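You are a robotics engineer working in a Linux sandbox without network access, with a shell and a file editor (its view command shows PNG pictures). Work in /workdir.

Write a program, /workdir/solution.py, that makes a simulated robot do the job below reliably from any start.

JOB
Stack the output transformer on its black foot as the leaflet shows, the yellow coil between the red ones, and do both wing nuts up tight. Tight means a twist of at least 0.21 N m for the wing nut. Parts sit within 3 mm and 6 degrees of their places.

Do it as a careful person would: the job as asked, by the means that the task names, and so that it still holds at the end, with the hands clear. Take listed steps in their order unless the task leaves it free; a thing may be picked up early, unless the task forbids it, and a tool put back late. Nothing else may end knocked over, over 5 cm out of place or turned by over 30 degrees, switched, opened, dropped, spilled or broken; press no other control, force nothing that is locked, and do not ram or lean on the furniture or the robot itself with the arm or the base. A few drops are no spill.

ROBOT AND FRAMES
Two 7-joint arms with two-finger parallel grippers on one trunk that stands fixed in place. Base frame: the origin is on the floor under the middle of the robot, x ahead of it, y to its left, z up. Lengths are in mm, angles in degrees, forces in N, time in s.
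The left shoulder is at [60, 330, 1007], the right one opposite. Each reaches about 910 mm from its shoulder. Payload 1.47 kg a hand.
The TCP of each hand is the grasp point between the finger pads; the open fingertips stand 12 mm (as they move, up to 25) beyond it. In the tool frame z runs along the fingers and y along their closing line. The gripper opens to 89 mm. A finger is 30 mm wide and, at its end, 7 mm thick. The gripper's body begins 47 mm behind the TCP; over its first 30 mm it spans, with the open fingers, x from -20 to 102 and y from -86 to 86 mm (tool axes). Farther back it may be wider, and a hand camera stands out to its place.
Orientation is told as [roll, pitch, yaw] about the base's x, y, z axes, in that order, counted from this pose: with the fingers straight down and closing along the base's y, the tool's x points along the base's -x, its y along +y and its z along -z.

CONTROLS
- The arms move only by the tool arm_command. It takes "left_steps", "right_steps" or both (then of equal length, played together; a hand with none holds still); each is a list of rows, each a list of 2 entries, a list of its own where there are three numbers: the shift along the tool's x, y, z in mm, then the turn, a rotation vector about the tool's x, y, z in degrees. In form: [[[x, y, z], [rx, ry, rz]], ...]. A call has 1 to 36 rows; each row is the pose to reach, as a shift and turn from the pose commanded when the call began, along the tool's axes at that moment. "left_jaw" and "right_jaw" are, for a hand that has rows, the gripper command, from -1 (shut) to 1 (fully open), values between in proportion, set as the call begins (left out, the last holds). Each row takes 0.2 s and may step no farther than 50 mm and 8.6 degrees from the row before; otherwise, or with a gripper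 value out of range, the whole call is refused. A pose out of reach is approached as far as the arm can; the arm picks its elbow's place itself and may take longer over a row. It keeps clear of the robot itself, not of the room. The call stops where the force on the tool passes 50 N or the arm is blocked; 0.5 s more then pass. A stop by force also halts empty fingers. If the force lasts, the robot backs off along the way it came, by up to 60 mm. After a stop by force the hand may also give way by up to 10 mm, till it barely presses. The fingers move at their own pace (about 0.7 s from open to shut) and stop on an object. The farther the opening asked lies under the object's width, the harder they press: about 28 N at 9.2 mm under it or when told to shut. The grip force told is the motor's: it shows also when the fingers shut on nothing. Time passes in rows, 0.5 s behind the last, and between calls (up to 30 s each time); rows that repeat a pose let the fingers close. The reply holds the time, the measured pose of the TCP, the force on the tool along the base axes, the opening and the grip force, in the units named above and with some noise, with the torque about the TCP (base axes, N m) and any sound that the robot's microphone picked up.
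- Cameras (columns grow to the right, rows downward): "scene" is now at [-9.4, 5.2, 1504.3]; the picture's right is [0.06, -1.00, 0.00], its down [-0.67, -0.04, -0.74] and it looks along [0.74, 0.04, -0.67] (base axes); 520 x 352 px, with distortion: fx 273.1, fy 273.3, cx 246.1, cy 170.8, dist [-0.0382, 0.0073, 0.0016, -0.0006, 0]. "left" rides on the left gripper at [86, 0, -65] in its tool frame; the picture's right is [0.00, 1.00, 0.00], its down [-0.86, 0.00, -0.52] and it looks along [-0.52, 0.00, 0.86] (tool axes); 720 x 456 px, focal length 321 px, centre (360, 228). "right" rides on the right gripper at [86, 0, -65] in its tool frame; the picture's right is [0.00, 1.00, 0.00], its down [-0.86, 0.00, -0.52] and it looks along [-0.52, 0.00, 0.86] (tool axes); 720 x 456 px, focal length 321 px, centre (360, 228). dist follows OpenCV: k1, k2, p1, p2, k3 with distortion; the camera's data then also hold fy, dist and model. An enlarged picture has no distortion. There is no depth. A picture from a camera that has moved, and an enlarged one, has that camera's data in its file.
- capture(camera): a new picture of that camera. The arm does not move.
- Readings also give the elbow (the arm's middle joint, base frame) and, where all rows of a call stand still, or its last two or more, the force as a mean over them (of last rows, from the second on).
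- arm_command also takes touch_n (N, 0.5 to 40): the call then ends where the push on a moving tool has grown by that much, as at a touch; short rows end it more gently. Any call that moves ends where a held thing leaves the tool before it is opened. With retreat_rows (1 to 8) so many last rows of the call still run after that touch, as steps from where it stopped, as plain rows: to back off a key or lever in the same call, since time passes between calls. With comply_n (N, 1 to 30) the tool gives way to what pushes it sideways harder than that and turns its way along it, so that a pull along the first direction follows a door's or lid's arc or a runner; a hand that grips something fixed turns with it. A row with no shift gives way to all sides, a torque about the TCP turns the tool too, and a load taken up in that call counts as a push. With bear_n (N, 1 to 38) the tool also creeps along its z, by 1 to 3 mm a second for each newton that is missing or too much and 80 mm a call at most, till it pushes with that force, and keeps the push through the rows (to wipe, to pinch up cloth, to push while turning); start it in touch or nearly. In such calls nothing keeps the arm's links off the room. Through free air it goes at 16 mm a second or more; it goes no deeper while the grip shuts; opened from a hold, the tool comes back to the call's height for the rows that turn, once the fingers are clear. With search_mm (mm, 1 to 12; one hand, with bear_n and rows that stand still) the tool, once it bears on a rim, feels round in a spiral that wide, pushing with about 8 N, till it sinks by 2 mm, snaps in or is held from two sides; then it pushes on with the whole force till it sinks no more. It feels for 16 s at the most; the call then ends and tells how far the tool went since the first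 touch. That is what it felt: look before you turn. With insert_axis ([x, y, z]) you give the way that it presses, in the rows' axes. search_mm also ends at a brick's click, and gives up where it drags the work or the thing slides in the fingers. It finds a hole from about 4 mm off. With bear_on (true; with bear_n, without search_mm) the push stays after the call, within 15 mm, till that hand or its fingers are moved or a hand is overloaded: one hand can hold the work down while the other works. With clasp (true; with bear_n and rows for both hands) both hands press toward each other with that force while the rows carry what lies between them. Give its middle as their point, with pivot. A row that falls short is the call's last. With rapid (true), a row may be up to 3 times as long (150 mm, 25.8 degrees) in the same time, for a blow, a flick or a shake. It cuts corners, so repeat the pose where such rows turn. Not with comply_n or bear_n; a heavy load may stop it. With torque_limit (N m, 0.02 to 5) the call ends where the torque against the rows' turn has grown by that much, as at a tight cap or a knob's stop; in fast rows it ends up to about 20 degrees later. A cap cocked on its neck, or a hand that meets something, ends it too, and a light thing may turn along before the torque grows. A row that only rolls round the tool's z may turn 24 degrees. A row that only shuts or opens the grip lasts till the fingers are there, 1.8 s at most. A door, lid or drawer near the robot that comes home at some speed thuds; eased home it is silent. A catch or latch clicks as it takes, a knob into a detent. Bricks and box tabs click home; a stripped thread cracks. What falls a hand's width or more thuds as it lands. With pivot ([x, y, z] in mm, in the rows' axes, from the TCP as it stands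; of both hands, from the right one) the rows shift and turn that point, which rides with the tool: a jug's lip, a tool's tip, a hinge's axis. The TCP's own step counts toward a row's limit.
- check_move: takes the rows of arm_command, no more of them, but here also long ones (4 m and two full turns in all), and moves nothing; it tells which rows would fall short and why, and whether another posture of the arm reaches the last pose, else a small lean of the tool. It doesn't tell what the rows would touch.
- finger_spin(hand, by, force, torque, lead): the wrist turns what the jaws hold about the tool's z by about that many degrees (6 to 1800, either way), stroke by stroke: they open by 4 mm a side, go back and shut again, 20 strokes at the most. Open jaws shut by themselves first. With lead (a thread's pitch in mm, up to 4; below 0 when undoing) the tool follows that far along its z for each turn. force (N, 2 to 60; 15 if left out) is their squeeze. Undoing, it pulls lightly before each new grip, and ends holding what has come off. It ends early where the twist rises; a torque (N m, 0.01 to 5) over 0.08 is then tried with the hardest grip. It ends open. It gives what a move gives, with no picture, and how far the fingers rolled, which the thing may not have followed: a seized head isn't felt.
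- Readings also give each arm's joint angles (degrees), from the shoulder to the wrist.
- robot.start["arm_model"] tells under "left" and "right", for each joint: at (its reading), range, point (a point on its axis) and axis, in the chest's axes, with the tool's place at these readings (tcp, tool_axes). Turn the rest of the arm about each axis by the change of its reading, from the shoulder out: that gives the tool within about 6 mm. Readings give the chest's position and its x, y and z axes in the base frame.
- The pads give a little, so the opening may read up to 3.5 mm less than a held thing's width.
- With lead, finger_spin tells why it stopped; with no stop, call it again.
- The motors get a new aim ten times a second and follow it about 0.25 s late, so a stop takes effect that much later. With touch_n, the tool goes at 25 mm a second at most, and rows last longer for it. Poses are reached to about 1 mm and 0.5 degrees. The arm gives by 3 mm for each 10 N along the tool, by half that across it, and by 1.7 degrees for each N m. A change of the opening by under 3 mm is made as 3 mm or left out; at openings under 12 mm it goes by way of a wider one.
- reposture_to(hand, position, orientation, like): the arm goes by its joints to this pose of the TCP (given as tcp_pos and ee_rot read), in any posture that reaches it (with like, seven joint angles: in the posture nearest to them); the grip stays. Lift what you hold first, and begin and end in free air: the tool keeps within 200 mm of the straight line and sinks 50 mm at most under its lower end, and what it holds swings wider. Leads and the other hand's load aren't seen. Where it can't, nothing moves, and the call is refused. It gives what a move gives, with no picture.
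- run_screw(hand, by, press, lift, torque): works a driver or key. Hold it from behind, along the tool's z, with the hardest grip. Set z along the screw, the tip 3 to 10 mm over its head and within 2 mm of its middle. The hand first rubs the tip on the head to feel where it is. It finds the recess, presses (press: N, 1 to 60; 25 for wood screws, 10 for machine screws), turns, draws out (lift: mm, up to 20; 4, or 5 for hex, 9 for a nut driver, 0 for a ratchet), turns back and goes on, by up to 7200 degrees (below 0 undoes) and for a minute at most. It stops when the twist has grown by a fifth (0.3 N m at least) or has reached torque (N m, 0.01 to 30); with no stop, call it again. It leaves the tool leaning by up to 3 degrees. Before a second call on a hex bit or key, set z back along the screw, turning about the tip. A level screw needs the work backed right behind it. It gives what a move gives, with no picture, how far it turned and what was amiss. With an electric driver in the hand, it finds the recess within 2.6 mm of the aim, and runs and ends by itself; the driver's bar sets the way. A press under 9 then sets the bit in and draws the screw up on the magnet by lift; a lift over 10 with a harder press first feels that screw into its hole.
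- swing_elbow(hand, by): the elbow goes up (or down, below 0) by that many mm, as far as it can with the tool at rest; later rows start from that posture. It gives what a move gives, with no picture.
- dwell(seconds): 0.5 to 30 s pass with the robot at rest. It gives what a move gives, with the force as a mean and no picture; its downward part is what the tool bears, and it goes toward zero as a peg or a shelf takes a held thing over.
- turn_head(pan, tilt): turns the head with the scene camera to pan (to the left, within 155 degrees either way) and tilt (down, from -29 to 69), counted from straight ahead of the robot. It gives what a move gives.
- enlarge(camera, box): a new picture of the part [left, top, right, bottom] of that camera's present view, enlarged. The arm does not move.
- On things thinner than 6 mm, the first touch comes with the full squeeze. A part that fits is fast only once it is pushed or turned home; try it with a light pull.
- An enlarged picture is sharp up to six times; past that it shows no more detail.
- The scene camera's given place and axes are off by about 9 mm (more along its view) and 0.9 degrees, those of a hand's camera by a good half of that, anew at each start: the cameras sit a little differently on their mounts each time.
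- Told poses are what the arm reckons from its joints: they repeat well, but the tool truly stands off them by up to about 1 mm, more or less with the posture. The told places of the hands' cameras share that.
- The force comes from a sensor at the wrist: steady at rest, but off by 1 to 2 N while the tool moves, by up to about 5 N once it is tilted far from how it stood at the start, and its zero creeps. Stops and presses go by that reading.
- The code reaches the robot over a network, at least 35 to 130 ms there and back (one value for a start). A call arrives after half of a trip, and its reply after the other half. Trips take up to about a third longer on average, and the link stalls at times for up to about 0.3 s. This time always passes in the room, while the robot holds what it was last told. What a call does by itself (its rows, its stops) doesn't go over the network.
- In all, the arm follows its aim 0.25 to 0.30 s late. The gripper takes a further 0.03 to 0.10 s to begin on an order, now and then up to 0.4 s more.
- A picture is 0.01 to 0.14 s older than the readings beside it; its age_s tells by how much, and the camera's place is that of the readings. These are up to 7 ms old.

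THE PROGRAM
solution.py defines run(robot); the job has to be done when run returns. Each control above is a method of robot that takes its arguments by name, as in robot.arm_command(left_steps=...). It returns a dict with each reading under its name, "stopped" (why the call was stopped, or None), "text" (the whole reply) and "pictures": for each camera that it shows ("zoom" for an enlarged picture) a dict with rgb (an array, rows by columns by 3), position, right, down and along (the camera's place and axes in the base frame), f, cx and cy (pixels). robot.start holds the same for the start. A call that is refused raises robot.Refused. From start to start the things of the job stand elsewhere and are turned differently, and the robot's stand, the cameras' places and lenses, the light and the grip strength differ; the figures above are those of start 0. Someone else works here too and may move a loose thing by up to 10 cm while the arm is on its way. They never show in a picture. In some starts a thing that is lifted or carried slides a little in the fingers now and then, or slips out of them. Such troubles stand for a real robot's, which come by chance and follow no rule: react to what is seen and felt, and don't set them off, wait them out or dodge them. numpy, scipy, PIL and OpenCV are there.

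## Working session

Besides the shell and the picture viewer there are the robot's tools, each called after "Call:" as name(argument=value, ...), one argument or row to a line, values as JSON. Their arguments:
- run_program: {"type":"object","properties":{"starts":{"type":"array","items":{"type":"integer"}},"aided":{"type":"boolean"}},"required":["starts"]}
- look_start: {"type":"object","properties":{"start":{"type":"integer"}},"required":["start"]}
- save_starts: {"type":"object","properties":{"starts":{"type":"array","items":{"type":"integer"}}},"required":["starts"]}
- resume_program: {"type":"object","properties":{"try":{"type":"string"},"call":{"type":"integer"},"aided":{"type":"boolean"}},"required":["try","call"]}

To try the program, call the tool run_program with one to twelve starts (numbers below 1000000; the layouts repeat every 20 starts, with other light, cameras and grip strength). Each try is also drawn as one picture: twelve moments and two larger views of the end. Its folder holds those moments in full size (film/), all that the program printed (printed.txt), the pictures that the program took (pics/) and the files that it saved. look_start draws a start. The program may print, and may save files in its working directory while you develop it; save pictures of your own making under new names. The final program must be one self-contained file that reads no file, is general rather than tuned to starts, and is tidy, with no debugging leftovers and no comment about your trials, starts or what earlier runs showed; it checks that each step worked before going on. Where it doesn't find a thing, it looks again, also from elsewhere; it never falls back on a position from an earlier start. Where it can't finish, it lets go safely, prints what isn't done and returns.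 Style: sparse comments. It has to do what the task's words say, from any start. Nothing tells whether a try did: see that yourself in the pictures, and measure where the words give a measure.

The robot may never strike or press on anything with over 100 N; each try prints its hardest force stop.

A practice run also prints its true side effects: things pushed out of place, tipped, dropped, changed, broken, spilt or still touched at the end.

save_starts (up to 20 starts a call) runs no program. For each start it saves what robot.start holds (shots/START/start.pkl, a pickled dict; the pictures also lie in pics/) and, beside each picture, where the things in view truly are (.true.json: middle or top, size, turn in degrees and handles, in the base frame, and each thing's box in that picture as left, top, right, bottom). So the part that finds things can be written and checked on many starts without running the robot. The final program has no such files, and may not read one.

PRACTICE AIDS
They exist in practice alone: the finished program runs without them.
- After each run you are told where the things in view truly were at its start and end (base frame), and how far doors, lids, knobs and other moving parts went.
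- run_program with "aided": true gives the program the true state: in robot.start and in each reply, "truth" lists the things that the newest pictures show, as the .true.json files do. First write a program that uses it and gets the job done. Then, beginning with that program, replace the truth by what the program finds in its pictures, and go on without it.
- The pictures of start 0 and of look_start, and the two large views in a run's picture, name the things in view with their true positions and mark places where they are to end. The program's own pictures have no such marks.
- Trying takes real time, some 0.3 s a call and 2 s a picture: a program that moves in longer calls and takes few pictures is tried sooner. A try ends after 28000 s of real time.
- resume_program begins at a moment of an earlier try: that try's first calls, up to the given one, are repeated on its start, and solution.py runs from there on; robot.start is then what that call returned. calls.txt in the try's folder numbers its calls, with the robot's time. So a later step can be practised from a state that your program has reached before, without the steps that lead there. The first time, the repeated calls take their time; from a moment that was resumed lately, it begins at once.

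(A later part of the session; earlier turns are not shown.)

Call:
run_program(
  starts=[100,101,103,104,106,109,110,113,115,116,118,119],
)

```text
start 100: the program ran to its end; ended at 43 s after 31 calls; force stops 0; side effects: none; picture: runs/008_start100/film.png
truly, at the start (base frame, mm): three-legged iron core middle [756.0, 170.0, 782.0], turned -90.0 degrees; red coil middle [706.0, 305.0, 763.0], turned -90.0 degrees; yellow coil middle [788.0, 305.0, 763.0], turned -90.0 degrees; red coil middle [624.0, 305.0, 763.0], turned -90.0 degrees; iron bar middle [656.0, 170.0, 771.0], turned -90.0 degrees; steel clamp channel middle [711.0, -260.0, 768.0], turned -90.0 degrees; terminal strip middle [781.0, -260.0, 770.0], turned -90.0 degrees; white collar middle [641.0, -230.0, 764.0], turned -90.0 degrees; white collar middle [641.0, -290.0, 764.0], turned -90.0 degrees; wing nut middle [691.0, -410.0, 766.0], turned -20.0 degrees; wing nut middle [771.0, -410.0, 766.0], turned 10.0 degrees; transformer foot middle [696.0, -50.0, 808.0], turned -90.0 degrees; transformer board middle [686.0, -50.0, 758.0], turned -90.0 degrees
truly, at the end (base frame, mm): three-legged iron core middle [756.0, 170.0, 782.0], turned -90.0 degrees; red coil middle [706.0, 305.0, 763.0], turned -90.0 degrees; yellow coil middle [788.0, 305.0, 763.0], turned -90.0 degrees; red coil middle [624.0, 305.0, 763.0], turned -90.0 degrees; iron bar middle [656.0, 170.0, 771.0], turned -90.0 degrees; steel clamp channel middle [711.0, -260.0, 768.0], turned -90.0 degrees; terminal strip middle [781.0, -260.0, 770.0], turned -90.0 degrees; white collar middle [641.0, -230.0, 764.0], turned -90.0 degrees; white collar middle [641.0, -290.0, 764.0], turned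 -90.0 degrees; wing nut middle [691.0, -410.0, 766.0], turned -20.0 degrees; wing nut middle [771.0, -410.0, 766.0], turned 10.0 degrees; transformer foot middle [696.0, -50.0, 808.0], turned -90.0 degrees; transformer board middle [686.0, -50.0, 758.0], turned -90.0 degrees; teal t-shirt middle [684.0, 491.0, 789.0], its own corners (two of the hem, then the upper outer ends) [[692.0, 398.0, 748.0], [665.0, 502.0, 747.0], [813.0, 411.0, 757.0], [624.0, 422.0, 746.0]], the middle of its top edge [716.0, 602.0, 750.0], 12% lying open; leaflet middle [1068.0, -18.0, 878.0], turned -73.0 degrees
l go -> [ 520.   250.1 1045.7] [0.1 0.1 0.1] err [0.  0.1 0.3] [-0.   0.2  0.1] F [-0.1  0.5 -0.1] T [-0.06 -0.01 -0.01] w 88.7 0.0 q [-85 -31  77 105  30  84 166] 
r go -> [ 520.2 -250.1 1020.1] [ 0.   0.2 -0.1] err [ 0.2 -0.1  0.1] [-0.1  0.2  0. ] F [-0.3  0.   0.3] T [-0.01 -0.05  0.02] w 88.7 0.1 q [ 109  -41  -76  108  -40   86 -139] 
l post [18. 22. -0. 92. -8. 47. 22.] 0.00 -> [689.7 149.8 985. ] [   0.   20. -180.] err [-0.3 -0.2  0. ] [0. 0. 0.] F [-0.1  0.8 -0.5] T [-0.11 -0.03 -0.03] w 88.7 0.0 q [17 22  0 92 -8 47 22] 
[ 210.1  283.  1259.1]
r post [ 8. 17. -0. 98. -4. 44. 10.] 0.00 -> [ 690.3 -250.1  984.7] [  -0.1   19.8 -179.9] err [ 0.3 -0.1 -0.3] [0.09 0.2  0.13] F [-0.6 -0.1  0.3] T [ 0.03 -0.07  0.  ] w 88.7 0.1 q [ 8 18  0 98 -4 45 10] 
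[ 196.9 -311.  1270.1]
l go -> [664.9 170.3 864.3] [  0.1  -0.2 180. ] err [-0.1  0.3 -0.7] [-0.1  0.2  0. ] F [ 0.  -0.2 -0.1] T [0.02 0.01 0.  ] w 88.7 0.1 q [13 36  2 84 -2 60 16] 
l go -> [665.2 169.  865.6] [  0.1   0.  -89.9] err [ 0.2 -1.   0.6] [ 0.  -0.1  0.1] F [ 0.1  0.2 -0.2] T [-0.03  0.01  0.  ] w 88.7 0.1 q [ 25  36 -14  84   9  61 100] 
l go -> [665.2 170.1 864.8] [ 0.   0.1 90.1] err [ 0.2  0.1 -0.2] [-0.1 -0.   0.1] F [0.1 0.2 0. ] T [-0.03  0.01  0.  ] w 88.7 0.0 q [  1  37  19  84 -12  61 -68] 
l go -> [665.5 170.5 874.6] [ 0.3 20.2 90.1] err [ 0.5  0.5 -0.4] [-0.2   0.28 -0.  ] F [0.6 0.2 0.2] T [-0.02  0.09 -0.03] w 88.7 0.2 q [-13  36  28  89   5  55 -83] 
l go -> [559.3 279.6 980.5] [-0.2 -0.1 90.1] err [-0.7 -0.4  0.5] [ 0.1 -0.2  0.1] F [ 0.2  0.1 -0.4] T [0.   0.04 0.  ] w 88.7 0.0 q [-18   6  24 108  -3  66 -82] 
[ 140.8  333.1 1293. ]
r go -> [691.1 -49.8 894.9] [  0.    0.1 179.8] err [ 1.1  0.2 -0.1] [-0.  -0.1 -0.2] F [ 0.  -0.1  0.2] T [0.03 0.02 0.02] w 88.7 0.1 q [22 52  4 52 -3 76 25] 
r go -> [690.  -50.3 895.2] [-0.1  0.  89.8] err [ 0.  -0.3  0.2] [-0.  -0.1 -0.2] F [-0.5  0.4  0.2] T [-0.07 -0.04  0.02] w 88.7 0.1 q [ 29  52 -11  52   9  76 111] 
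r go -> [689.8 -49.2 894.3] [  0.1  -0.1 -90. ] err [-0.2  0.8 -0.7] [-0.1 -0.1  0. ] F [0.1 0.  0.5] T [0.   0.01 0.  ] w 88.7 0.1 q [ 16  53  18  52 -15  77 -60] 
r go -> [687.5 -50.8 899.3] [  0.1 -12.  -90. ] err [-2.5 -0.8 -5.7] [ 8.   -0.1   0.03] F [-0.4  0.   0.4] T [ 0.02 -0.05  0.01] w 88.7 0.1 q [ 26  67   8  23 -18  96 -61] 
[]

start 101: the program ran to its end; ended at 42 s after 31 calls; force stops 0; side effects: none; picture: runs/008_start101/film.png
truly, at the start (base frame, mm): three-legged iron core middle [756.0, 170.0, 782.0], turned -90.0 degrees; red coil middle [706.0, 305.0, 763.0], turned -90.0 degrees; yellow coil middle [788.0, 305.0, 763.0], turned -90.0 degrees; red coil middle [624.0, 305.0, 763.0], turned -90.0 degrees; iron bar middle [656.0, 170.0, 771.0], turned -90.0 degrees; steel clamp channel middle [711.0, -260.0, 768.0], turned -90.0 degrees; terminal strip middle [781.0, -260.0, 770.0], turned -90.0 degrees; white collar middle [641.0, -230.0, 764.0], turned -90.0 degrees; white collar middle [641.0, -290.0, 764.0], turned -90.0 degrees; wing nut middle [691.0, -410.0, 766.0], turned -20.0 degrees; wing nut middle [771.0, -410.0, 766.0], turned 10.0 degrees
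truly, at the end (base frame, mm): three-legged iron core middle [756.0, 170.0, 782.0], turned -90.0 degrees; red coil middle [706.0, 305.0, 763.0], turned -90.0 degrees; yellow coil middle [788.0, 305.0, 763.0], turned -90.0 degrees; red coil middle [624.0, 305.0, 763.0], turned -90.0 degrees; iron bar middle [656.0, 170.0, 771.0], turned -90.0 degrees; steel clamp channel middle [711.0, -260.0, 768.0], turned -90.0 degrees; terminal strip middle [781.0, -260.0, 770.0], turned -90.0 degrees; white collar middle [641.0, -230.0, 764.0], turned -90.0 degrees; white collar middle [641.0, -290.0, 764.0], turned -90.0 degrees; wing nut middle [691.0, -410.0, 766.0], turned -20.0 degrees; wing nut middle [771.0, -410.0, 766.0], turned 10.0 degrees; transformer foot middle [696.0, -50.0, 808.0], turned -90.0 degrees; transformer board middle [686.0, -50.0, 758.0], turned -90.0 degrees; teal t-shirt middle [684.0, 491.0, 789.0], its own corners (two of the hem, then the upper outer ends) [[692.0, 398.0, 748.0], [665.0, 502.0, 747.0], [813.0, 411.0, 757.0], [624.0, 422.0, 746.0]], the middle of its top edge [716.0, 602.0, 750.0], 12% lying open; leaflet middle [1071.0, -125.0, 878.0], turned -102.0 degrees
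l go -> [ 520.3  249.8 1063.7] [-0.1  0.1 -0.1] err [ 0.3 -0.2  0. ] [-0.1  0.1  0. ] F [ 0.2 -0.1  0.1] T [-0.01  0.04 -0.01] w 88.8 0.0 q [  34   -2  -23  104   -1   79 -170] 
r go -> [ 519.6 -249.2 1100.7] [-0.1 -0.1 -0.1] err [-0.4  0.8  0.7] [-0.1  0.  -0. ] F [-0.1  0.3 -0.1] T [-0.04 -0.01  0.  ] w 88.8 0.1 q [  98  -15  -77   97  -15   86 -158] 
l post [18. 22. -0. 92. -8. 47. 22.] 0.00 -> [689.8 150.1 984.7] [  -0.1   20.2 -179.9] err [-0.2  0.1 -0.3] [ 0.09 -0.2   0.13] F [ 0.2 -0.2  0.2] T [0.   0.05 0.01] w 88.8 0.0 q [19 22 -1 92 -8 47 22] 
[ 210.1  280.7 1258.9]
r post [ 8. 17. -0. 98. -4. 44. 10.] 0.00 -> [ 690.  -249.7  985.2] [   0.    19.9 -179.8] err [0.  0.3 0.2] [-0.   0.1  0.2] F [-0.9 -0.7 -0.1] T [ 0.1  -0.14  0.03] w 88.8 0.0 q [ 8 18  0 98 -4 45 10] 
[ 197.1 -310.9 1271. ]
l go -> [664.8 169.5 866. ] [   0.    -0.1 -179.9] err [-0.2 -0.5  1. ] [-0.   0.1  0.1] F [0.4 0.1 0.6] T [-0.02  0.06 -0.01] w 88.8 0.0 q [14 36  1 84 -1 61 15] 
l go -> [665.4 170.3 863.9] [  0.   -0.1 -90.4] err [ 0.4  0.3 -1.1] [-0.1  0.  -0.4] F [ 0.2  0.2 -0.1] T [-0.03  0.04 -0.01] w 88.8 0.0 q [ 26  37 -15  84  10  61  98] 
l go -> [665.2 170.  865.1] [-0.2  0.2 90.2] err [0.2 0.  0.1] [-0.2 -0.2  0.2] F [ 0.   0.3 -0.2] T [-0.04  0.01 -0.01] w 88.8 0.0 q [  2  37  18  84 -12  61 -68] 
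l go -> [664.8 169.6 874.2] [ 0.  20.  89.9] err [-0.2 -0.4 -0.8] [-0.  -0.  -0.1] F [ 0.   0.  -0.3] T [-0.04  0.01  0.  ] w 88.8 0.0 q [-12  36  27  90   5  54 -84] 
l go -> [560.  280.5 980.7] [ 0.1  0.  90.3] err [0.  0.5 0.7] [-0.   0.1  0.3] F [-0.1  0.4 -0.5] T [-0.06 -0.01  0.  ] w 88.8 0.0 q [-16   6  23 108  -3  67 -82] 
[ 142.9  333.  1292.9]
r go -> [690.8 -49.9 894.8] [  0.1   0.1 179.8] err [ 0.8  0.1 -0.2] [-0.1 -0.1 -0.2] F [ 0.1  0.  -0.2] T [0.   0.01 0.  ] w 88.8 0.1 q [22 52  4 52 -4 76 26] 
r go -> [690.2 -50.7 894.5] [-0.1  0.  89.8] err [ 0.2 -0.7 -0.5] [-0.  -0.1 -0.2] F [-0.2 -0.2 -0.1] T [ 0.02 -0.03  0.  ] w 88.8 0.0 q [ 29  52 -10  52   8  76 111] 
r go -> [690.2 -50.  895.4] [  0.1   0.1 -90.2] err [0.2 0.  0.4] [ 0.1 -0.1 -0.2] F [-0.1 -0.3 -0.1] T [0.05 0.   0.  ] w 88.8 0.0 q [ 15  53  18  52 -15  77 -60] 
r go -> [689.3 -49.8 900.1] [  0.1 -10.9 -89.8] err [-0.7  0.2 -4.9] [ 9.1  -0.08  0.23] F [ 0.5 -0.6 -0.1] T [ 0.08  0.07 -0.02] w 88.8 0.1 q [ 25  69  13  21 -21  96 -61] 
[]

start 103: the program ran to its end; ended at 43 s after 31 calls; force stops 0; side effects: none; picture: runs/008_start103/film.png
truly, at the start (base frame, mm): three-legged iron core middle [756.0, 170.0, 782.0], turned -90.0 degrees; red coil middle [706.0, 305.0, 763.0], turned -90.0 degrees; yellow coil middle [788.0, 305.0, 763.0], turned -90.0 degrees; red coil middle [624.0, 305.0, 763.0], turned -90.0 degrees; iron bar middle [656.0, 170.0, 771.0], turned -90.0 degrees; steel clamp channel middle [711.0, -260.0, 768.0], turned -90.0 degrees; terminal strip middle [781.0, -260.0, 770.0], turned -90.0 degrees; white collar middle [641.0, -230.0, 764.0], turned -90.0 degrees; white collar middle [641.0, -290.0, 764.0], turned -90.0 degrees;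 wing nut middle [691.0, -410.0, 766.0], turned -20.0 degrees; wing nut middle [771.0, -410.0, 766.0], turned 10.0 degrees
truly, at the end (base frame, mm): three-legged iron core middle [756.0, 170.0, 782.0], turned -90.0 degrees; red coil middle [706.0, 305.0, 763.0], turned -90.0 degrees; yellow coil middle [788.0, 305.0, 763.0], turned -90.0 degrees; red coil middle [624.0, 305.0, 763.0], turned -90.0 degrees; iron bar middle [656.0, 170.0, 771.0], turned -90.0 degrees; steel clamp channel middle [711.0, -260.0, 768.0], turned -90.0 degrees; terminal strip middle [781.0, -260.0, 770.0], turned -90.0 degrees; white collar middle [641.0, -230.0, 764.0], turned -90.0 degrees; white collar middle [641.0, -290.0, 764.0], turned -90.0 degrees; wing nut middle [691.0, -410.0, 766.0], turned -20.0 degrees; wing nut middle [771.0, -410.0, 766.0], turned 10.0 degrees; transformer foot middle [696.0, -50.0, 808.0], turned -90.0 degrees; transformer board middle [686.0, -50.0, 758.0], turned -90.0 degrees; teal t-shirt middle [684.0, 491.0, 789.0], its own corners (two of the hem, then the upper outer ends) [[692.0, 398.0, 748.0], [665.0, 502.0, 747.0], [813.0, 411.0, 757.0], [624.0, 422.0, 746.0]], the middle of its top edge [716.0, 602.0, 750.0], 12% lying open; leaflet middle [1053.0, -55.0, 878.0], turned -95.0 degrees
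l go -> [ 520.2  250.  1044.1] [0.  0.2 0. ] err [ 0.2  0.  -0.4] [0.1 0.2 0.1] F [ 0.1  0.2 -0.1] T [-0.02  0.02  0.02] w 88.8 0.0 q [-86 -31  78 105  30  84 166] 
r go -> [ 520.4 -250.  1086.5] [-0.1  0.3  0. ] err [0.4 0.  0. ] [-0.1  0.3  0. ] F [0.2 0.2 0. ] T [-0.04  0.02  0.  ] w 88.8 0.1 q [  97  -14  -78   99  -14   84 -159] 
l post [18. 22. -0. 92. -8. 47. 22.] 0.00 -> [690.5 150.2 984.8] [   0.1   20.  -179.8] err [ 0.5  0.2 -0.2] [-0.09 -0.    0.17] F [ 0.  -0.4  0.1] T [0.05 0.   0.03] w 88.8 0.0 q [17 22  0 92 -8 47 22] 
[ 211.1  283.1 1259.2]
r post [ 8. 17. -0. 98. -4. 44. 10.] 0.00 -> [ 690.1 -249.9  985.3] [   0.2   19.8 -179.6] err [0.1 0.1 0.3] [-0.19  0.2   0.33] F [-0.9  0.2 -0.3] T [-0.04 -0.14 -0.02] w 88.8 0.1 q [ 8 18  0 98 -4 45 10] 
[ 197.1 -311.1 1271. ]
l go -> [664.5 170.  865.3] [ -0.1   0.2 180. ] err [-0.5  0.   0.3] [ 0.1 -0.2  0. ] F [-0.1  0.   0.1] T [-0.01 -0.02 -0.01] w 88.8 0.1 q [13 36  2 84 -2 60 16] 
l go -> [666.1 170.2 864.8] [  0.1   0.1 -90.1] err [ 1.1  0.2 -0.2] [ 0.1 -0.1 -0.1] F [ 0.  -0.1  0. ] T [0.02 0.01 0.  ] w 88.8 0.0 q [ 25  37 -14  84   9  61  99] 
l go -> [665.3 169.8 865.1] [-0.1  0.2 89.8] err [ 0.3 -0.2  0.1] [-0.2 -0.1 -0.2] F [0.  0.  0.1] T [ 0.01 -0.01  0.  ] w 88.8 0.0 q [  1  37  19  84 -12  61 -68] 
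l go -> [665.  170.1 874.1] [ 0.3 19.8 90.1] err [ 0.   0.1 -0.9] [ 0.2   0.28 -0.  ] F [ 0.  -0.3 -0.2] T [ 0.03  0.   -0.01] w 88.8 0.0 q [-13  36  28  89   4  55 -83] 
l go -> [559.1 279.9 979.8] [-0.1  0.1 90.4] err [-0.9 -0.1 -0.2] [-0.1 -0.1  0.4] F [ 0.   0.2 -0.4] T [-0.02 -0.01  0.  ] w 88.8 0.1 q [-18   6  24 108  -3  66 -82] 
[ 141.1  333.1 1293. ]
r go -> [689.9 -49.2 895.4] [   0.     0.3 -179.5] err [-0.1  0.8  0.4] [ 0.  -0.3  0.5] F [0. 0. 0.] T [ 0.   -0.01  0.  ] w 88.8 0.1 q [22 51  4 53 -3 76 25] 
r go -> [689.7 -50.6 895.1] [-0.1 -0.2 89.8] err [-0.3 -0.6  0.1] [ 0.2 -0.1 -0.2] F [ 0.  -0.1  0.1] T [ 0.02 -0.02  0.  ] w 88.8 0.0 q [ 29  52 -11  53   9  76 111] 
r go -> [690.4 -49.3 895. ] [  0.1  -0.1 -90. ] err [0.4 0.7 0. ] [-0.1 -0.1  0. ] F [-0.1  0.1  0.1] T [-0.02 -0.03  0.01] w 88.8 0.0 q [ 16  53  18  51 -15  77 -60] 
r go -> [688.8 -50.2 899.6] [  0.  -10.9 -90.4] err [-1.2 -0.2 -5.4] [ 9.1  -0.03 -0.4 ] F [-0.3  0.  -0.1] T [-0.01 -0.04  0.02] w 88.8 0.2 q [ 26  69  12  21 -20  97 -61] 
[]

start 104: the program ran to its end; ended at 46 s after 31 calls; force stops 0; side effects: none; picture: runs/008_start104/film.png
truly, at the start (base frame, mm): three-legged iron core middle [756.0, 170.0, 782.0], turned -90.0 degrees; red coil middle [706.0, 305.0, 763.0], turned -90.0 degrees; yellow coil middle [788.0, 305.0, 763.0], turned -90.0 degrees; red coil middle [624.0, 305.0, 763.0], turned -90.0 degrees; iron bar middle [656.0, 170.0, 771.0], turned -90.0 degrees; steel clamp channel middle [711.0, -260.0, 768.0], turned -90.0 degrees; terminal strip middle [781.0, -260.0, 770.0], turned -90.0 degrees; white collar middle [641.0, -230.0, 764.0], turned -90.0 degrees; white collar middle [641.0, -290.0, 764.0], turned -90.0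 degrees; wing nut middle [771.0, -410.0, 766.0], turned 10.0 degrees; teal t-shirt middle [684.0, 491.0, 789.0], its own corners (two of the hem, then the upper outer ends) [[692.0, 398.0, 748.0], [665.0, 502.0, 747.0], [813.0, 411.0, 757.0], [624.0, 422.0, 746.0]], the middle of its top edge [716.0, 602.0, 750.0], 12% lying open
truly, at the end (base frame, mm): three-legged iron core middle [756.0, 170.0, 782.0], turned -90.0 degrees; red coil middle [706.0, 305.0, 763.0], turned -90.0 degrees; yellow coil middle [788.0, 305.0, 763.0], turned -90.0 degrees; red coil middle [624.0, 305.0, 763.0], turned -90.0 degrees; iron bar middle [656.0, 170.0, 771.0], turned -90.0 degrees; steel clamp channel middle [711.0, -260.0, 768.0], turned -90.0 degrees; terminal strip middle [781.0, -260.0, 770.0], turned -90.0 degrees; white collar middle [641.0, -230.0, 764.0], turned -90.0 degrees; white collar middle [641.0, -290.0, 764.0], turned -90.0 degrees; wing nut middle [691.0, -410.0, 766.0], turned -20.0 degrees; wing nut middle [771.0, -410.0, 766.0], turned 10.0 degrees; transformer foot middle [696.0, -50.0, 808.0], turned -90.0 degrees; transformer board middle [686.0, -50.0, 758.0], turned -90.0 degrees; teal t-shirt middle [684.0, 491.0, 789.0], its own corners (two of the hem, then the upper outer ends) [[692.0, 398.0, 748.0], [665.0, 502.0, 747.0], [813.0, 411.0, 757.0], [624.0, 422.0, 746.0]], the middle of its top edge [716.0, 602.0, 750.0], 12% lying open; leaflet middle [1062.0, -38.0, 878.0], turned -83.0 degrees
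l go -> [ 520.2  250.9 1061.8] [ 0.   0.  -0.1] err [ 0.2  0.9 -0.2] [0. 0. 0.] F [-0.2  0.  -0.1] T [-0.01 -0.02  0.  ] w 88.9 0.0 q [-112  -78   53   97   71  124  140] 
r go -> [ 520.4 -250.3 1039.9] [ 0.   0.2 -0.1] err [ 0.4 -0.3  0. ] [ 0.   0.2 -0.1] F [ 0.2 -0.3  0. ] T [0.02 0.02 0.01] w 88.9 0.0 q [-78 -18  78 107  18  78 176] 
l post [18. 22. -0. 92. -8. 47. 22.] 0.00 -> [689.7 150.8 985.1] [  0.1  20.  180. ] err [-0.3  0.8  0.1] [-0.09 -0.   -0.03] F [ 0.1 -0.3 -0.2] T [0.04 0.01 0.02] w 88.9 0.0 q [17 22  0 92 -8 47 22] 
[ 210.   283.  1260.1]
r post [ 8. 17. -0. 98. -4. 44. 10.] 0.00 -> [ 689.7 -249.6  985. ] [ -0.1  20.1 179.9] err [-0.3  0.4  0. ] [ 0.09 -0.1  -0.07] F [-0.1 -0.2  0.2] T [0.02 0.   0.02] w 88.9 0.0 q [ 8 17  0 99 -4 44 10] 
[ 195.9 -311.  1271.3]
l go -> [665.2 170.5 864.6] [  0.   -0.1 180. ] err [ 0.2  0.5 -0.4] [0.  0.1 0. ] F [-0.1  0.  -0.1] T [0.   0.   0.01] w 88.9 0.0 q [13 36  2 84 -2 60 16] 
l go -> [665.  169.7 865.5] [  0.1   0.2 -90.1] err [ 0.  -0.3  0.5] [ 0.2 -0.1 -0.1] F [ 0.  -0.1 -0.2] T [ 0.    0.01 -0.01] w 88.9 0.1 q [ 25  36 -14  84   9  61 100] 
l go -> [664.5 169.7 865. ] [-0.1  0.  90.2] err [-0.5 -0.3  0. ] [ 0.  -0.1  0.2] F [ 0.2 -0.2 -0.2] T [0.01 0.03 0.  ] w 88.9 0.0 q [  1  37  19  84 -13  61 -68] 
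l go -> [665.4 170.5 875.1] [ 0.1 19.8 89.8] err [0.4 0.5 0.1] [ 0.2   0.09 -0.23] F [ 0.1  0.2 -0.4] T [-0.05  0.02  0.  ] w 88.9 0.1 q [-13  36  28  89   4  55 -83] 
l go -> [559.4 279.6 979.8] [-0.3  0.  90. ] err [-0.6 -0.4 -0.2] [-0.  -0.3  0. ] F [ 0.2  0.  -0.4] T [-0.01  0.05 -0.01] w 88.9 0.1 q [-18   6  24 108  -3  66 -82] 
[ 141.1  332.8 1293.1]
r go -> [689.7 -49.9 894.8] [   0.1    0.1 -180. ] err [-0.3  0.1 -0.2] [-0.1 -0.1 -0. ] F [-0.1 -0.2  0.3] T [ 0.03 -0.01  0.  ] w 88.9 0.0 q [22 52  4 52 -4 76 26] 
r go -> [689.8 -50.4 894.9] [ 0.1 -0.2 90.2] err [-0.2 -0.4 -0.1] [0.2 0.1 0.2] F [-0.1 -0.3 -0.3] T [ 0.03 -0.01  0.01] w 88.9 0.0 q [ 29  52 -10  52   8  77 110] 
r go -> [690.1 -49.6 895.3] [  0.2  -0.1 -90.2] err [0.1 0.4 0.3] [-0.1 -0.2 -0.2] F [-0.3 -0.1  0.1] T [ 0.01 -0.04  0.  ] w 88.9 0.2 q [ 15  53  18  52 -15  77 -60] 
r go -> [689.9 -49.9 900.2] [  0.1 -10.4 -90.1] err [-0.1  0.1 -4.8] [ 9.6  -0.1  -0.07] F [-0.3  0.   0.1] T [ 0.   -0.05  0.01] w 88.9 0.1 q [ 25  68  12  21 -21  96 -61] 
[]

start 106: the program ran to its end; ended at 45 s after 31 calls; force stops 0; side effects: none; picture: runs/008_start106/film.png
truly, at the start (base frame, mm): three-legged iron core middle [756.0, 170.0, 782.0], turned -90.0 degrees; red coil middle [706.0, 305.0, 763.0], turned -90.0 degrees; yellow coil middle [788.0, 305.0, 763.0], turned -90.0 degrees; red coil middle [624.0, 305.0, 763.0], turned -90.0 degrees; iron bar middle [656.0, 170.0, 771.0], turned -90.0 degrees; steel clamp channel middle [711.0, -260.0, 768.0], turned -90.0 degrees; terminal strip middle [781.0, -260.0, 770.0], turned -90.0 degrees; white collar middle [641.0, -230.0, 764.0], turned -90.0 degrees; white collar middle [641.0, -290.0, 764.0], turned -90.0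 degrees
truly, at the end (base frame, mm): three-legged iron core middle [756.0, 170.0, 782.0], turned -90.0 degrees; red coil middle [706.0, 305.0, 763.0], turned -90.0 degrees; yellow coil middle [788.0, 305.0, 763.0], turned -90.0 degrees; red coil middle [624.0, 305.0, 763.0], turned -90.0 degrees; iron bar middle [656.0, 170.0, 771.0], turned -90.0 degrees; steel clamp channel middle [711.0, -260.0, 768.0], turned -90.0 degrees; terminal strip middle [781.0, -260.0, 770.0], turned -90.0 degrees; white collar middle [641.0, -230.0, 764.0], turned -90.0 degrees; white collar middle [641.0, -290.0, 764.0], turned -90.0 degrees; wing nut middle [691.0, -410.0, 766.0], turned -20.0 degrees; wing nut middle [771.0, -410.0, 766.0], turned 10.0 degrees; transformer foot middle [696.0, -50.0, 808.0], turned -90.0 degrees; transformer board middle [686.0, -50.0, 758.0], turned -90.0 degrees; teal t-shirt middle [684.0, 491.0, 789.0], its own corners (two of the hem, then the upper outer ends) [[692.0, 398.0, 748.0], [665.0, 502.0, 747.0], [813.0, 411.0, 757.0], [624.0, 422.0, 746.0]], the middle of its top edge [716.0, 602.0, 750.0], 12% lying open; leaflet middle [1053.0, -173.0, 878.0], turned -94.0 degrees
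l go -> [ 520.1  251.2 1045.8] [ 0.1  0.1 -0.3] err [0.1 1.2 0.2] [-0.1  0.1  0. ] F [-0.3 -0.3  0. ] T [ 0.04 -0.05  0.  ] w 88.8 0.1 q [-86 -31  77 105  30  84 165] 
r go -> [ 520.4 -249.9 1069.9] [0.  0.1 0. ] err [0.4 0.1 0.2] [0.  0.1 0. ] F [-0.2  0.5  0.3] T [-0.06 -0.03  0.01] w 88.8 0.1 q [-79 -18  78 102  18  83 176] 
l post [18. 22. -0. 92. -8. 47. 22.] 0.00 -> [689.2 149.9 985.1] [  -0.2   20.  -179.9] err [-0.8 -0.1  0.1] [0.19 0.   0.17] F [-0.2 -0.2  0.3] T [ 0.05 -0.01  0.01] w 88.8 0.0 q [18 22  0 92 -8 48 22] 
[ 209.9  282.1 1259.9]
r post [ 8. 17. -0. 98. -4. 44. 10.] 0.00 -> [ 690.1 -249.9  984.8] [ -0.1  20.  180. ] err [ 0.1  0.1 -0.2] [ 0.09 -0.    0.03] F [ 0.4  0.4 -0.3] T [-0.06  0.03 -0.03] w 88.8 0.1 q [ 8 17  0 98 -4 44 10] 
[ 196.9 -310.9 1270.9]
l go -> [665.5 169.6 864.7] [  0.3  -0.2 179.8] err [ 0.5 -0.4 -0.3] [-0.3  0.2 -0.2] F [ 0.1  0.1 -0.1] T [-0.02  0.01  0.  ] w 88.8 0.1 q [13 36  2 84 -1 61 15] 
l go -> [664.7 170.3 865.2] [  0.    0.  -89.7] err [-0.3  0.3  0.2] [0.  0.  0.3] F [-0.3 -0.6 -0.2] T [ 0.09 -0.05  0.  ] w 88.8 0.1 q [ 25  36 -14  84  10  61 100] 
l go -> [664.9 169.5 864.7] [ 0.1 -0.4 90.1] err [-0.1 -0.5 -0.3] [0.4 0.1 0.1] F [-0.1 -0.1  0. ] T [ 0.02 -0.03  0.  ] w 88.8 0.0 q [  1  37  18  83 -13  62 -68] 
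l go -> [665.3 170.6 875.2] [-0.1 20.3 89.9] err [0.3 0.6 0.2] [-0.3  -0.09 -0.07] F [-0.2 -0.2  0.3] T [ 0.04 -0.05  0.01] w 88.8 0.0 q [-13  36  28  90   5  54 -83] 
l go -> [559.9 279.4 981. ] [-0.1  0.  90.3] err [-0.1 -0.6  1. ] [ 0.  -0.1  0.3] F [-0.4 -0.4  0.3] T [ 0.05 -0.07  0.  ] w 88.8 0.0 q [-17   6  24 108  -3  66 -82] 
[ 141.7  333.2 1292.9]
r go -> [689.9 -50.2 894.3] [  0.3   0.  179.9] err [-0.1 -0.2 -0.7] [-0.3  0.  -0.1] F [ 0.5 -0.1  0.2] T [0.02 0.07 0.  ] w 88.8 0.1 q [22 52  4 52 -4 77 26] 
r go -> [690.1 -49.9 895.2] [ 0.  -0.2 90.1] err [0.1 0.1 0.2] [0.2 0.  0.1] F [0.1 0.  0.3] T [ 0.    0.01 -0.01] w 88.8 0.1 q [ 29  52 -10  52   8  76 110] 
r go -> [690.1 -50.1 895.6] [  0.2   0.1 -90.1] err [ 0.1 -0.1  0.6] [ 0.1 -0.2 -0.1] F [-0.3 -0.2  0.2] T [ 0.02 -0.05  0.01] w 88.8 0.0 q [ 15  52  18  52 -15  77 -60] 
r go -> [690.1 -49.6 900.6] [  0.1 -10.2 -90.2] err [ 0.1  0.4 -4.4] [ 9.8  -0.11 -0.17] F [0.3 0.1 0.4] T [-0.01  0.05  0.  ] w 88.8 0.0 q [ 25  69  12  20 -20  96 -61] 
[]

start 109: the program ran to its end; ended at 44 s after 31 calls; force stops 0; side effects: none; picture: runs/008_start109/film.png
truly, at the start (base frame, mm): three-legged iron core middle [756.0, 170.0, 782.0], turned -90.0 degrees; red coil middle [706.0, 305.0, 763.0], turned -90.0 degrees; yellow coil middle [788.0, 305.0, 763.0], turned -90.0 degrees; red coil middle [624.0, 305.0, 763.0], turned -90.0 degrees; iron bar middle [656.0, 170.0, 771.0], turned -90.0 degrees; steel clamp channel middle [711.0, -260.0, 768.0], turned -90.0 degrees; terminal strip middle [781.0, -260.0, 770.0], turned -90.0 degrees; white collar middle [641.0, -230.0, 764.0], turned -90.0 degrees; white collar middle [641.0, -290.0, 764.0], turned -90.0 degrees; wing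 nut middle [691.0, -410.0, 766.0], turned -20.0 degrees; wing nut middle [771.0, -410.0, 766.0], turned 10.0 degrees
truly, at the end (base frame, mm): three-legged iron core middle [756.0, 170.0, 782.0], turned -90.0 degrees; red coil middle [706.0, 305.0, 763.0], turned -90.0 degrees; yellow coil middle [788.0, 305.0, 763.0], turned -90.0 degrees; red coil middle [624.0, 305.0, 763.0], turned -90.0 degrees; iron bar middle [656.0, 170.0, 771.0], turned -90.0 degrees; steel clamp channel middle [711.0, -260.0, 768.0], turned -90.0 degrees; terminal strip middle [781.0, -260.0, 770.0], turned -90.0 degrees; white collar middle [641.0, -230.0, 764.0], turned -90.0 degrees; white collar middle [641.0, -290.0, 764.0], turned -90.0 degrees; wing nut middle [691.0, -410.0, 766.0], turned -20.0 degrees; wing nut middle [771.0, -410.0, 766.0], turned 10.0 degrees; transformer foot middle [696.0, -50.0, 808.0], turned -90.0 degrees; transformer board middle [686.0, -50.0, 758.0], turned -90.0 degrees; teal t-shirt middle [683.0, 492.0, 789.0], its own corners (two of the hem, then the upper outer ends) [[692.0, 398.0, 748.0], [664.0, 502.0, 747.0], [812.0, 411.0, 757.0], [624.0, 423.0, 746.0]], the middle of its top edge [716.0, 602.0, 750.0], 12% lying open; leaflet middle [1063.0, -141.0, 878.0], turned -87.0 degrees
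l go -> [ 520.1  250.5 1055.8] [0.  0.2 0. ] err [ 0.1  0.5 -0.2] [0.  0.1 0. ] F [-0.2  0.  -0.2] T [ 0.   -0.02  0.  ] w 88.8 0.1 q [  22   -2  -12  105    0   78 -170] 
r go -> [ 520.4 -251.6 1100.5] [ 0.   0.  -0.1] err [ 0.4 -1.6  0.5] [ 0.   0.  -0.1] F [0.2 0.  0.1] T [0.   0.03 0.  ] w 88.8 0.0 q [-81 -18  78  96  18  88 175] 
l post [18. 22. -0. 92. -8. 47. 22.] 0.00 -> [689.5 150.  984.6] [ -0.1  19.9 179.9] err [-0.5  0.  -0.4] [ 0.09  0.1  -0.07] F [0.1 0.  0. ] T [0.   0.02 0.01] w 88.8 0.1 q [18 22 -1 92 -8 48 22] 
[ 209.9  281.1 1258.9]
r post [ 8. 17. -0. 98. -4. 44. 10.] 0.00 -> [ 690.  -250.   984.9] [   0.    19.9 -179.9] err [ 0.   0.  -0.1] [-0.   0.1  0.1] F [-0.5  0.6 -0.3] T [-0.08 -0.08 -0.03] w 88.8 0.1 q [ 8 17  0 98 -4 44 10] 
[ 196.9 -312.2 1270.9]
l go -> [665.2 170.  864.2] [  0.2  -0.1 180. ] err [ 0.2  0.  -0.8] [-0.2  0.1  0. ] F [ 0.3 -0.4  0.2] T [0.06 0.05 0.01] w 88.8 0.0 q [14 36  1 84 -1 60 15] 
l go -> [665.5 169.7 865.9] [  0.2   0.  -89.9] err [ 0.5 -0.3  0.9] [ 0.  -0.2  0.1] F [ 0.1 -0.5 -0.2] T [0.07 0.01 0.  ] w 88.8 0.0 q [ 26  37 -15  84  10  61  99] 
l go -> [665.5 169.9 865. ] [ 0.1  0.  89.8] err [ 0.5 -0.1  0. ] [ 0.   0.1 -0.2] F [-0.1  0.  -0.4] T [ 0.01 -0.01  0.  ] w 88.8 0.0 q [  2  37  18  83 -12  61 -68] 
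l go -> [665.1 170.1 875.6] [ 0.2 19.7 90.2] err [0.1 0.1 0.6] [0.3  0.19 0.13] F [ 0.2 -0.4  0. ] T [ 0.05  0.04 -0.01] w 88.8 0.1 q [-12  36  27  90   5  55 -83] 
l go -> [559.6 280.4 979.4] [-0.4  0.2 90.4] err [-0.4  0.4 -0.6] [-0.2 -0.4  0.4] F [ 0.1 -0.3  0. ] T [ 0.05  0.01 -0.01] w 88.8 0.0 q [-16   6  23 108  -2  66 -82] 
[ 140.   331.9 1294. ]
r go -> [690.2 -50.  894.8] [  0.    0.  179.9] err [ 0.2  0.  -0.2] [ 0.   0.  -0.1] F [0.2 0.  0.1] T [0.01 0.03 0.  ] w 88.8 0.1 q [22 52  5 52 -4 76 26] 
r go -> [690.4 -50.1 895.8] [-0.2 -0.2 90. ] err [ 0.4 -0.1  0.8] [ 0.2 -0.2 -0. ] F [ 0.1 -0.2 -0.1] T [0.03 0.02 0.  ] w 88.8 0.1 q [ 29  52 -10  52   8  76 111] 
r go -> [689.9 -49.3 895.7] [ -0.2   0.  -90.1] err [-0.1  0.7  0.7] [ 0.   0.2 -0.1] F [ 0.1 -0.2  0. ] T [0.03 0.01 0.  ] w 88.8 0.0 q [ 15  53  18  51 -15  78 -60] 
r go -> [688.8 -50.3 900.5] [  0.2 -11.3 -90.2] err [-1.2 -0.3 -4.5] [ 8.7  -0.21 -0.15] F [-0.3 -0.1 -0.1] T [ 0.02 -0.03  0.01] w 88.8 0.0 q [ 26  68  11  22 -20  96 -61] 
[]

start 110: the program ran to its end; ended at 43 s after 31 calls; force stops 0; side effects: none; picture: runs/008_start110/film.png
truly, at the start (base frame, mm): three-legged iron core middle [756.0, 170.0, 782.0], turned -90.0 degrees; red coil middle [706.0, 305.0, 763.0], turned -90.0 degrees; yellow coil middle [788.0, 305.0, 763.0], turned -90.0 degrees; red coil middle [624.0, 305.0, 763.0], turned -90.0 degrees; iron bar middle [656.0, 170.0, 771.0], turned -90.0 degrees; steel clamp channel middle [711.0, -260.0, 768.0], turned -90.0 degrees; terminal strip middle [781.0, -260.0, 770.0], turned -90.0 degrees; white collar middle [641.0, -230.0, 764.0], turned -90.0 degrees; white collar middle [641.0, -290.0, 764.0], turned -90.0 degrees; wing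 nut middle [691.0, -410.0, 766.0], turned -20.0 degrees; wing nut middle [771.0, -410.0, 766.0], turned 10.0 degrees; folded teal t-shirt middle [707.0, -632.0, 774.0], turned -89.0 degrees; folded teal t-shirt middle [713.0, -628.0, 754.0], turned -91.0 degrees; transformer foot middle [696.0, -50.0, 808.0], turned -90.0 degrees; transformer board middle [686.0, -50.0, 758.0], turned -90.0 degrees
truly, at the end (base frame, mm): three-legged iron core middle [756.0, 170.0, 782.0], turned -90.0 degrees; red coil middle [706.0, 305.0, 763.0], turned -90.0 degrees; yellow coil middle [788.0, 305.0, 763.0], turned -90.0 degrees; red coil middle [624.0, 305.0, 763.0], turned -90.0 degrees; iron bar middle [656.0, 170.0, 771.0], turned -90.0 degrees; steel clamp channel middle [711.0, -260.0, 768.0], turned -90.0 degrees; terminal strip middle [781.0, -260.0, 770.0], turned -90.0 degrees; white collar middle [641.0, -230.0, 764.0], turned -90.0 degrees; white collar middle [641.0, -290.0, 764.0], turned -90.0 degrees; wing nut middle [691.0, -410.0, 766.0], turned -20.0 degrees; wing nut middle [771.0, -410.0, 766.0], turned 10.0 degrees; transformer foot middle [696.0, -50.0, 808.0], turned -90.0 degrees; transformer board middle [686.0, -50.0, 758.0], turned -90.0 degrees; teal t-shirt middle [683.0, 492.0, 789.0], its own corners (two of the hem, then the upper outer ends) [[692.0, 398.0, 748.0], [664.0, 502.0, 747.0], [812.0, 411.0, 757.0], [624.0, 423.0, 746.0]], the middle of its top edge [716.0, 602.0, 750.0], 12% lying open; leaflet middle [1057.0, 22.0, 878.0], turned -84.0 degrees
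l go -> [ 520.6  250.8 1060.8] [-0.1  0.   0. ] err [0.6 0.8 0.6] [-0.1  0.   0. ] F [ 0.3  0.  -0.1] T [0.   0.03 0.01] w 88.8 0.1 q [  34   -3  -23  104   -1   78 -169] 
r go -> [ 520.3 -250.  1031.2] [-0.1 -0.1 -0.1] err [0.3 0.  0.4] [-0.1 -0.1 -0.1] F [ 0.2  0.  -0.2] T [0.   0.02 0.01] w 88.8 0.2 q [ 106  -34  -77  107  -34   83 -144] 
l post [18. 22. -0. 92. -8. 47. 22.] 0.00 -> [690.  150.1 985.2] [  0.  20. 180.] err [0.  0.1 0.2] [0. 0. 0.] F [-0.2  0.1 -0.3] T [-0.01 -0.03  0.  ] w 88.8 0.2 q [18 22 -1 92 -8 47 22] 
[ 210.   281.1 1259.2]
r post [ 8. 17. -0. 98. -4. 44. 10.] 0.00 -> [ 690.5 -250.7  984.7] [  -0.1   19.8 -179.9] err [ 0.5 -0.7 -0.3] [0.09 0.2  0.13] F [ 0.   0.  -0.3] T [ 0.02 -0.02 -0.01] w 88.8 0.0 q [ 8 18  0 98 -4 45 10] 
[ 198.  -311.  1270.1]
l go -> [665.  170.4 864.2] [   0.    -0.1 -179.9] err [ 0.   0.4 -0.8] [-0.   0.1  0.1] F [ 0.   0.1 -0.1] T [-0.02  0.01  0.  ] w 88.8 0.2 q [14 36  1 84 -1 60 15] 
l go -> [664.8 170.1 865.6] [  0.1  -0.1 -90.1] err [-0.2  0.1  0.6] [-0.1 -0.1 -0.1] F [ 0.2  0.  -0.3] T [ 0.    0.03 -0.01] w 88.8 0.1 q [ 26  36 -15  84  10  61  99] 
l go -> [664.9 170.1 865.1] [ 0.1  0.  90. ] err [-0.1  0.1  0.1] [0.  0.1 0. ] F [-0.1  0.  -0.3] T [-0.01 -0.02 -0.01] w 88.8 0.0 q [  2  37  18  84 -12  61 -68] 
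l go -> [665.5 170.5 874.5] [-0.1 20.  89.8] err [ 0.5  0.5 -0.5] [-0.   -0.09 -0.17] F [ 0.3 -0.2 -0.3] T [ 0.    0.03 -0.02] w 88.8 0.1 q [-12  36  27  90   5  54 -84] 
l go -> [559.6 279.3 980.3] [-0.1  0.2 90.3] err [-0.4 -0.7  0.3] [-0.2 -0.1  0.3] F [ 0.2  0.1 -0.2] T [-0.01  0.03 -0.01] w 88.8 0.2 q [-17   6  24 108  -2  66 -82] 
[ 141.8  332.9 1293. ]
r go -> [690.6 -49.5 894.5] [ -0.1   0.2 179.8] err [ 0.6  0.5 -0.5] [ 0.1 -0.2 -0.2] F [ 0.2  0.1 -0.2] T [-0.01  0.04  0.  ] w 88.8 0.0 q [22 52  4 52 -3 76 26] 
r go -> [690.3 -50.2 895.2] [-0.1  0.  89.9] err [ 0.3 -0.2  0.2] [-0.  -0.1 -0.1] F [ 0.4  0.  -0.3] T [ 0.01  0.05 -0.01] w 88.8 0.0 q [ 29  52 -11  52   9  77 111] 
r go -> [689.8 -50.1 894.7] [  0.1  -0.1 -89.9] err [-0.2 -0.1 -0.3] [-0.1 -0.1  0.1] F [ 0.5  0.2 -0.1] T [-0.03  0.07 -0.01] w 88.8 0.1 q [ 15  53  18  52 -15  77 -60] 
r go -> [688.9 -50.1 900. ] [  0.1 -11.1 -89.9] err [-1.1 -0.1 -5. ] [ 8.9  -0.09  0.13] F [ 0.2  0.2 -0.4] T [-0.04  0.03 -0.01] w 88.8 0.1 q [ 25  68  11  22 -20  96 -61] 
[]

start 113: the program ran to its end; ended at 42 s after 31 calls; force stops 0; side effects: none; picture: runs/008_start113/film.png
truly, at the start (base frame, mm): three-legged iron core middle [756.0, 170.0, 782.0], turned -90.0 degrees; red coil middle [706.0, 305.0, 763.0], turned -90.0 degrees; yellow coil middle [788.0, 305.0, 763.0], turned -90.0 degrees; red coil middle [624.0, 305.0, 763.0], turned -90.0 degrees; iron bar middle [656.0, 170.0, 771.0], turned -90.0 degrees; steel clamp channel middle [711.0, -260.0, 768.0], turned -90.0 degrees; terminal strip middle [781.0, -260.0, 770.0], turned -90.0 degrees; white collar middle [641.0, -230.0, 764.0], turned -90.0 degrees; white collar middle [641.0, -290.0, 764.0], turned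 -90.0 degrees; wing nut middle [691.0, -410.0, 766.0], turned -20.0 degrees; wing nut middle [771.0, -410.0, 766.0], turned 10.0 degrees; transformer foot middle [696.0, -50.0, 808.0], turned -90.0 degrees; transformer board middle [686.0, -50.0, 758.0], turned -90.0 degrees; teal t-shirt middle [684.0, 491.0, 789.0], its own corners (two of the hem, then the upper outer ends) [[692.0, 398.0, 748.0], [665.0, 502.0, 747.0], [813.0, 411.0, 757.0], [624.0, 422.0, 746.0]], the middle of its top edge [716.0, 602.0, 750.0], 12% lying open; folded teal t-shirt middle [707.0, -633.0, 774.0], turned -89.0 degrees; folded teal t-shirt middle [713.0, -628.0, 754.0], turned -91.0 degrees
truly, at the end (base frame, mm): three-legged iron core middle [756.0, 170.0, 782.0], turned -90.0 degrees; red coil middle [706.0, 305.0, 763.0], turned -90.0 degrees; yellow coil middle [788.0, 305.0, 763.0], turned -90.0 degrees; red coil middle [624.0, 305.0, 763.0], turned -90.0 degrees; iron bar middle [656.0, 170.0, 771.0], turned -90.0 degrees; steel clamp channel middle [711.0, -260.0, 768.0], turned -90.0 degrees; terminal strip middle [781.0, -260.0, 770.0], turned -90.0 degrees; white collar middle [641.0, -230.0, 764.0], turned -90.0 degrees; white collar middle [641.0, -290.0, 764.0], turned -90.0 degrees; wing nut middle [691.0, -410.0, 766.0], turned -20.0 degrees; wing nut middle [771.0, -410.0, 766.0], turned 10.0 degrees; transformer foot middle [696.0, -50.0, 808.0], turned -90.0 degrees; transformer board middle [686.0, -50.0, 758.0], turned -90.0 degrees; teal t-shirt middle [684.0, 491.0, 789.0], its own corners (two of the hem, then the upper outer ends) [[692.0, 398.0, 748.0], [665.0, 502.0, 747.0], [813.0, 411.0, 757.0], [624.0, 422.0, 746.0]], the middle of its top edge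 [716.0, 602.0, 750.0], 12% lying open; leaflet middle [1067.0, -166.0, 878.0], turned -89.0 degrees
l go -> [ 519.4  250.7 1066.4] [ 0.   0.  -0.1] err [-0.6  0.7 -0.2] [0. 0. 0.] F [0. 0. 0.] T [0. 0. 0.] w 88.8 0.0 q [-113  -78   53   97   71  124  140] 
r go -> [ 519.9 -249.6 1019.7] [-0.1 -0.2 -0.1] err [-0.1  0.4 -0.3] [-0.1 -0.2 -0.1] F [-0.1 -0.1 -0.3] T [-0.01 -0.01  0.01] w 88.8 0.1 q [ -74   34  102  109  -33   81 -144] 
l post [18. 22. -0. 92. -8. 47. 22.] 0.00 -> [689.8 150.1 984.2] [  0.  20. 180.] err [-0.2  0.1 -0.8] [0. 0. 0.] F [ 0.3 -0.5  0. ] T [0.08 0.04 0.03] w 88.8 0.1 q [17 22  0 92 -8 47 22] 
[ 211.1  283.  1259. ]
r post [ 8. 17. -0. 98. -4. 44. 10.] 0.00 -> [ 689.9 -250.3  984.8] [   0.3   20.  -179.9] err [-0.1 -0.3 -0.2] [-0.28 -0.   -0.  ] F [-0.1  0.2 -0.1] T [-0.04 -0.03  0.01] w 88.8 0.0 q [ 8 18  0 98 -4 44 10] 
[ 197.  -311.2 1271.1]
l go -> [665.2 170.1 865.4] [ -0.2  -0.1 179.9] err [0.2 0.1 0.4] [ 0.2  0.1 -0.1] F [0.  0.1 0.1] T [-0.02  0.    0.  ] w 88.8 0.0 q [13 36  2 84 -2 61 16] 
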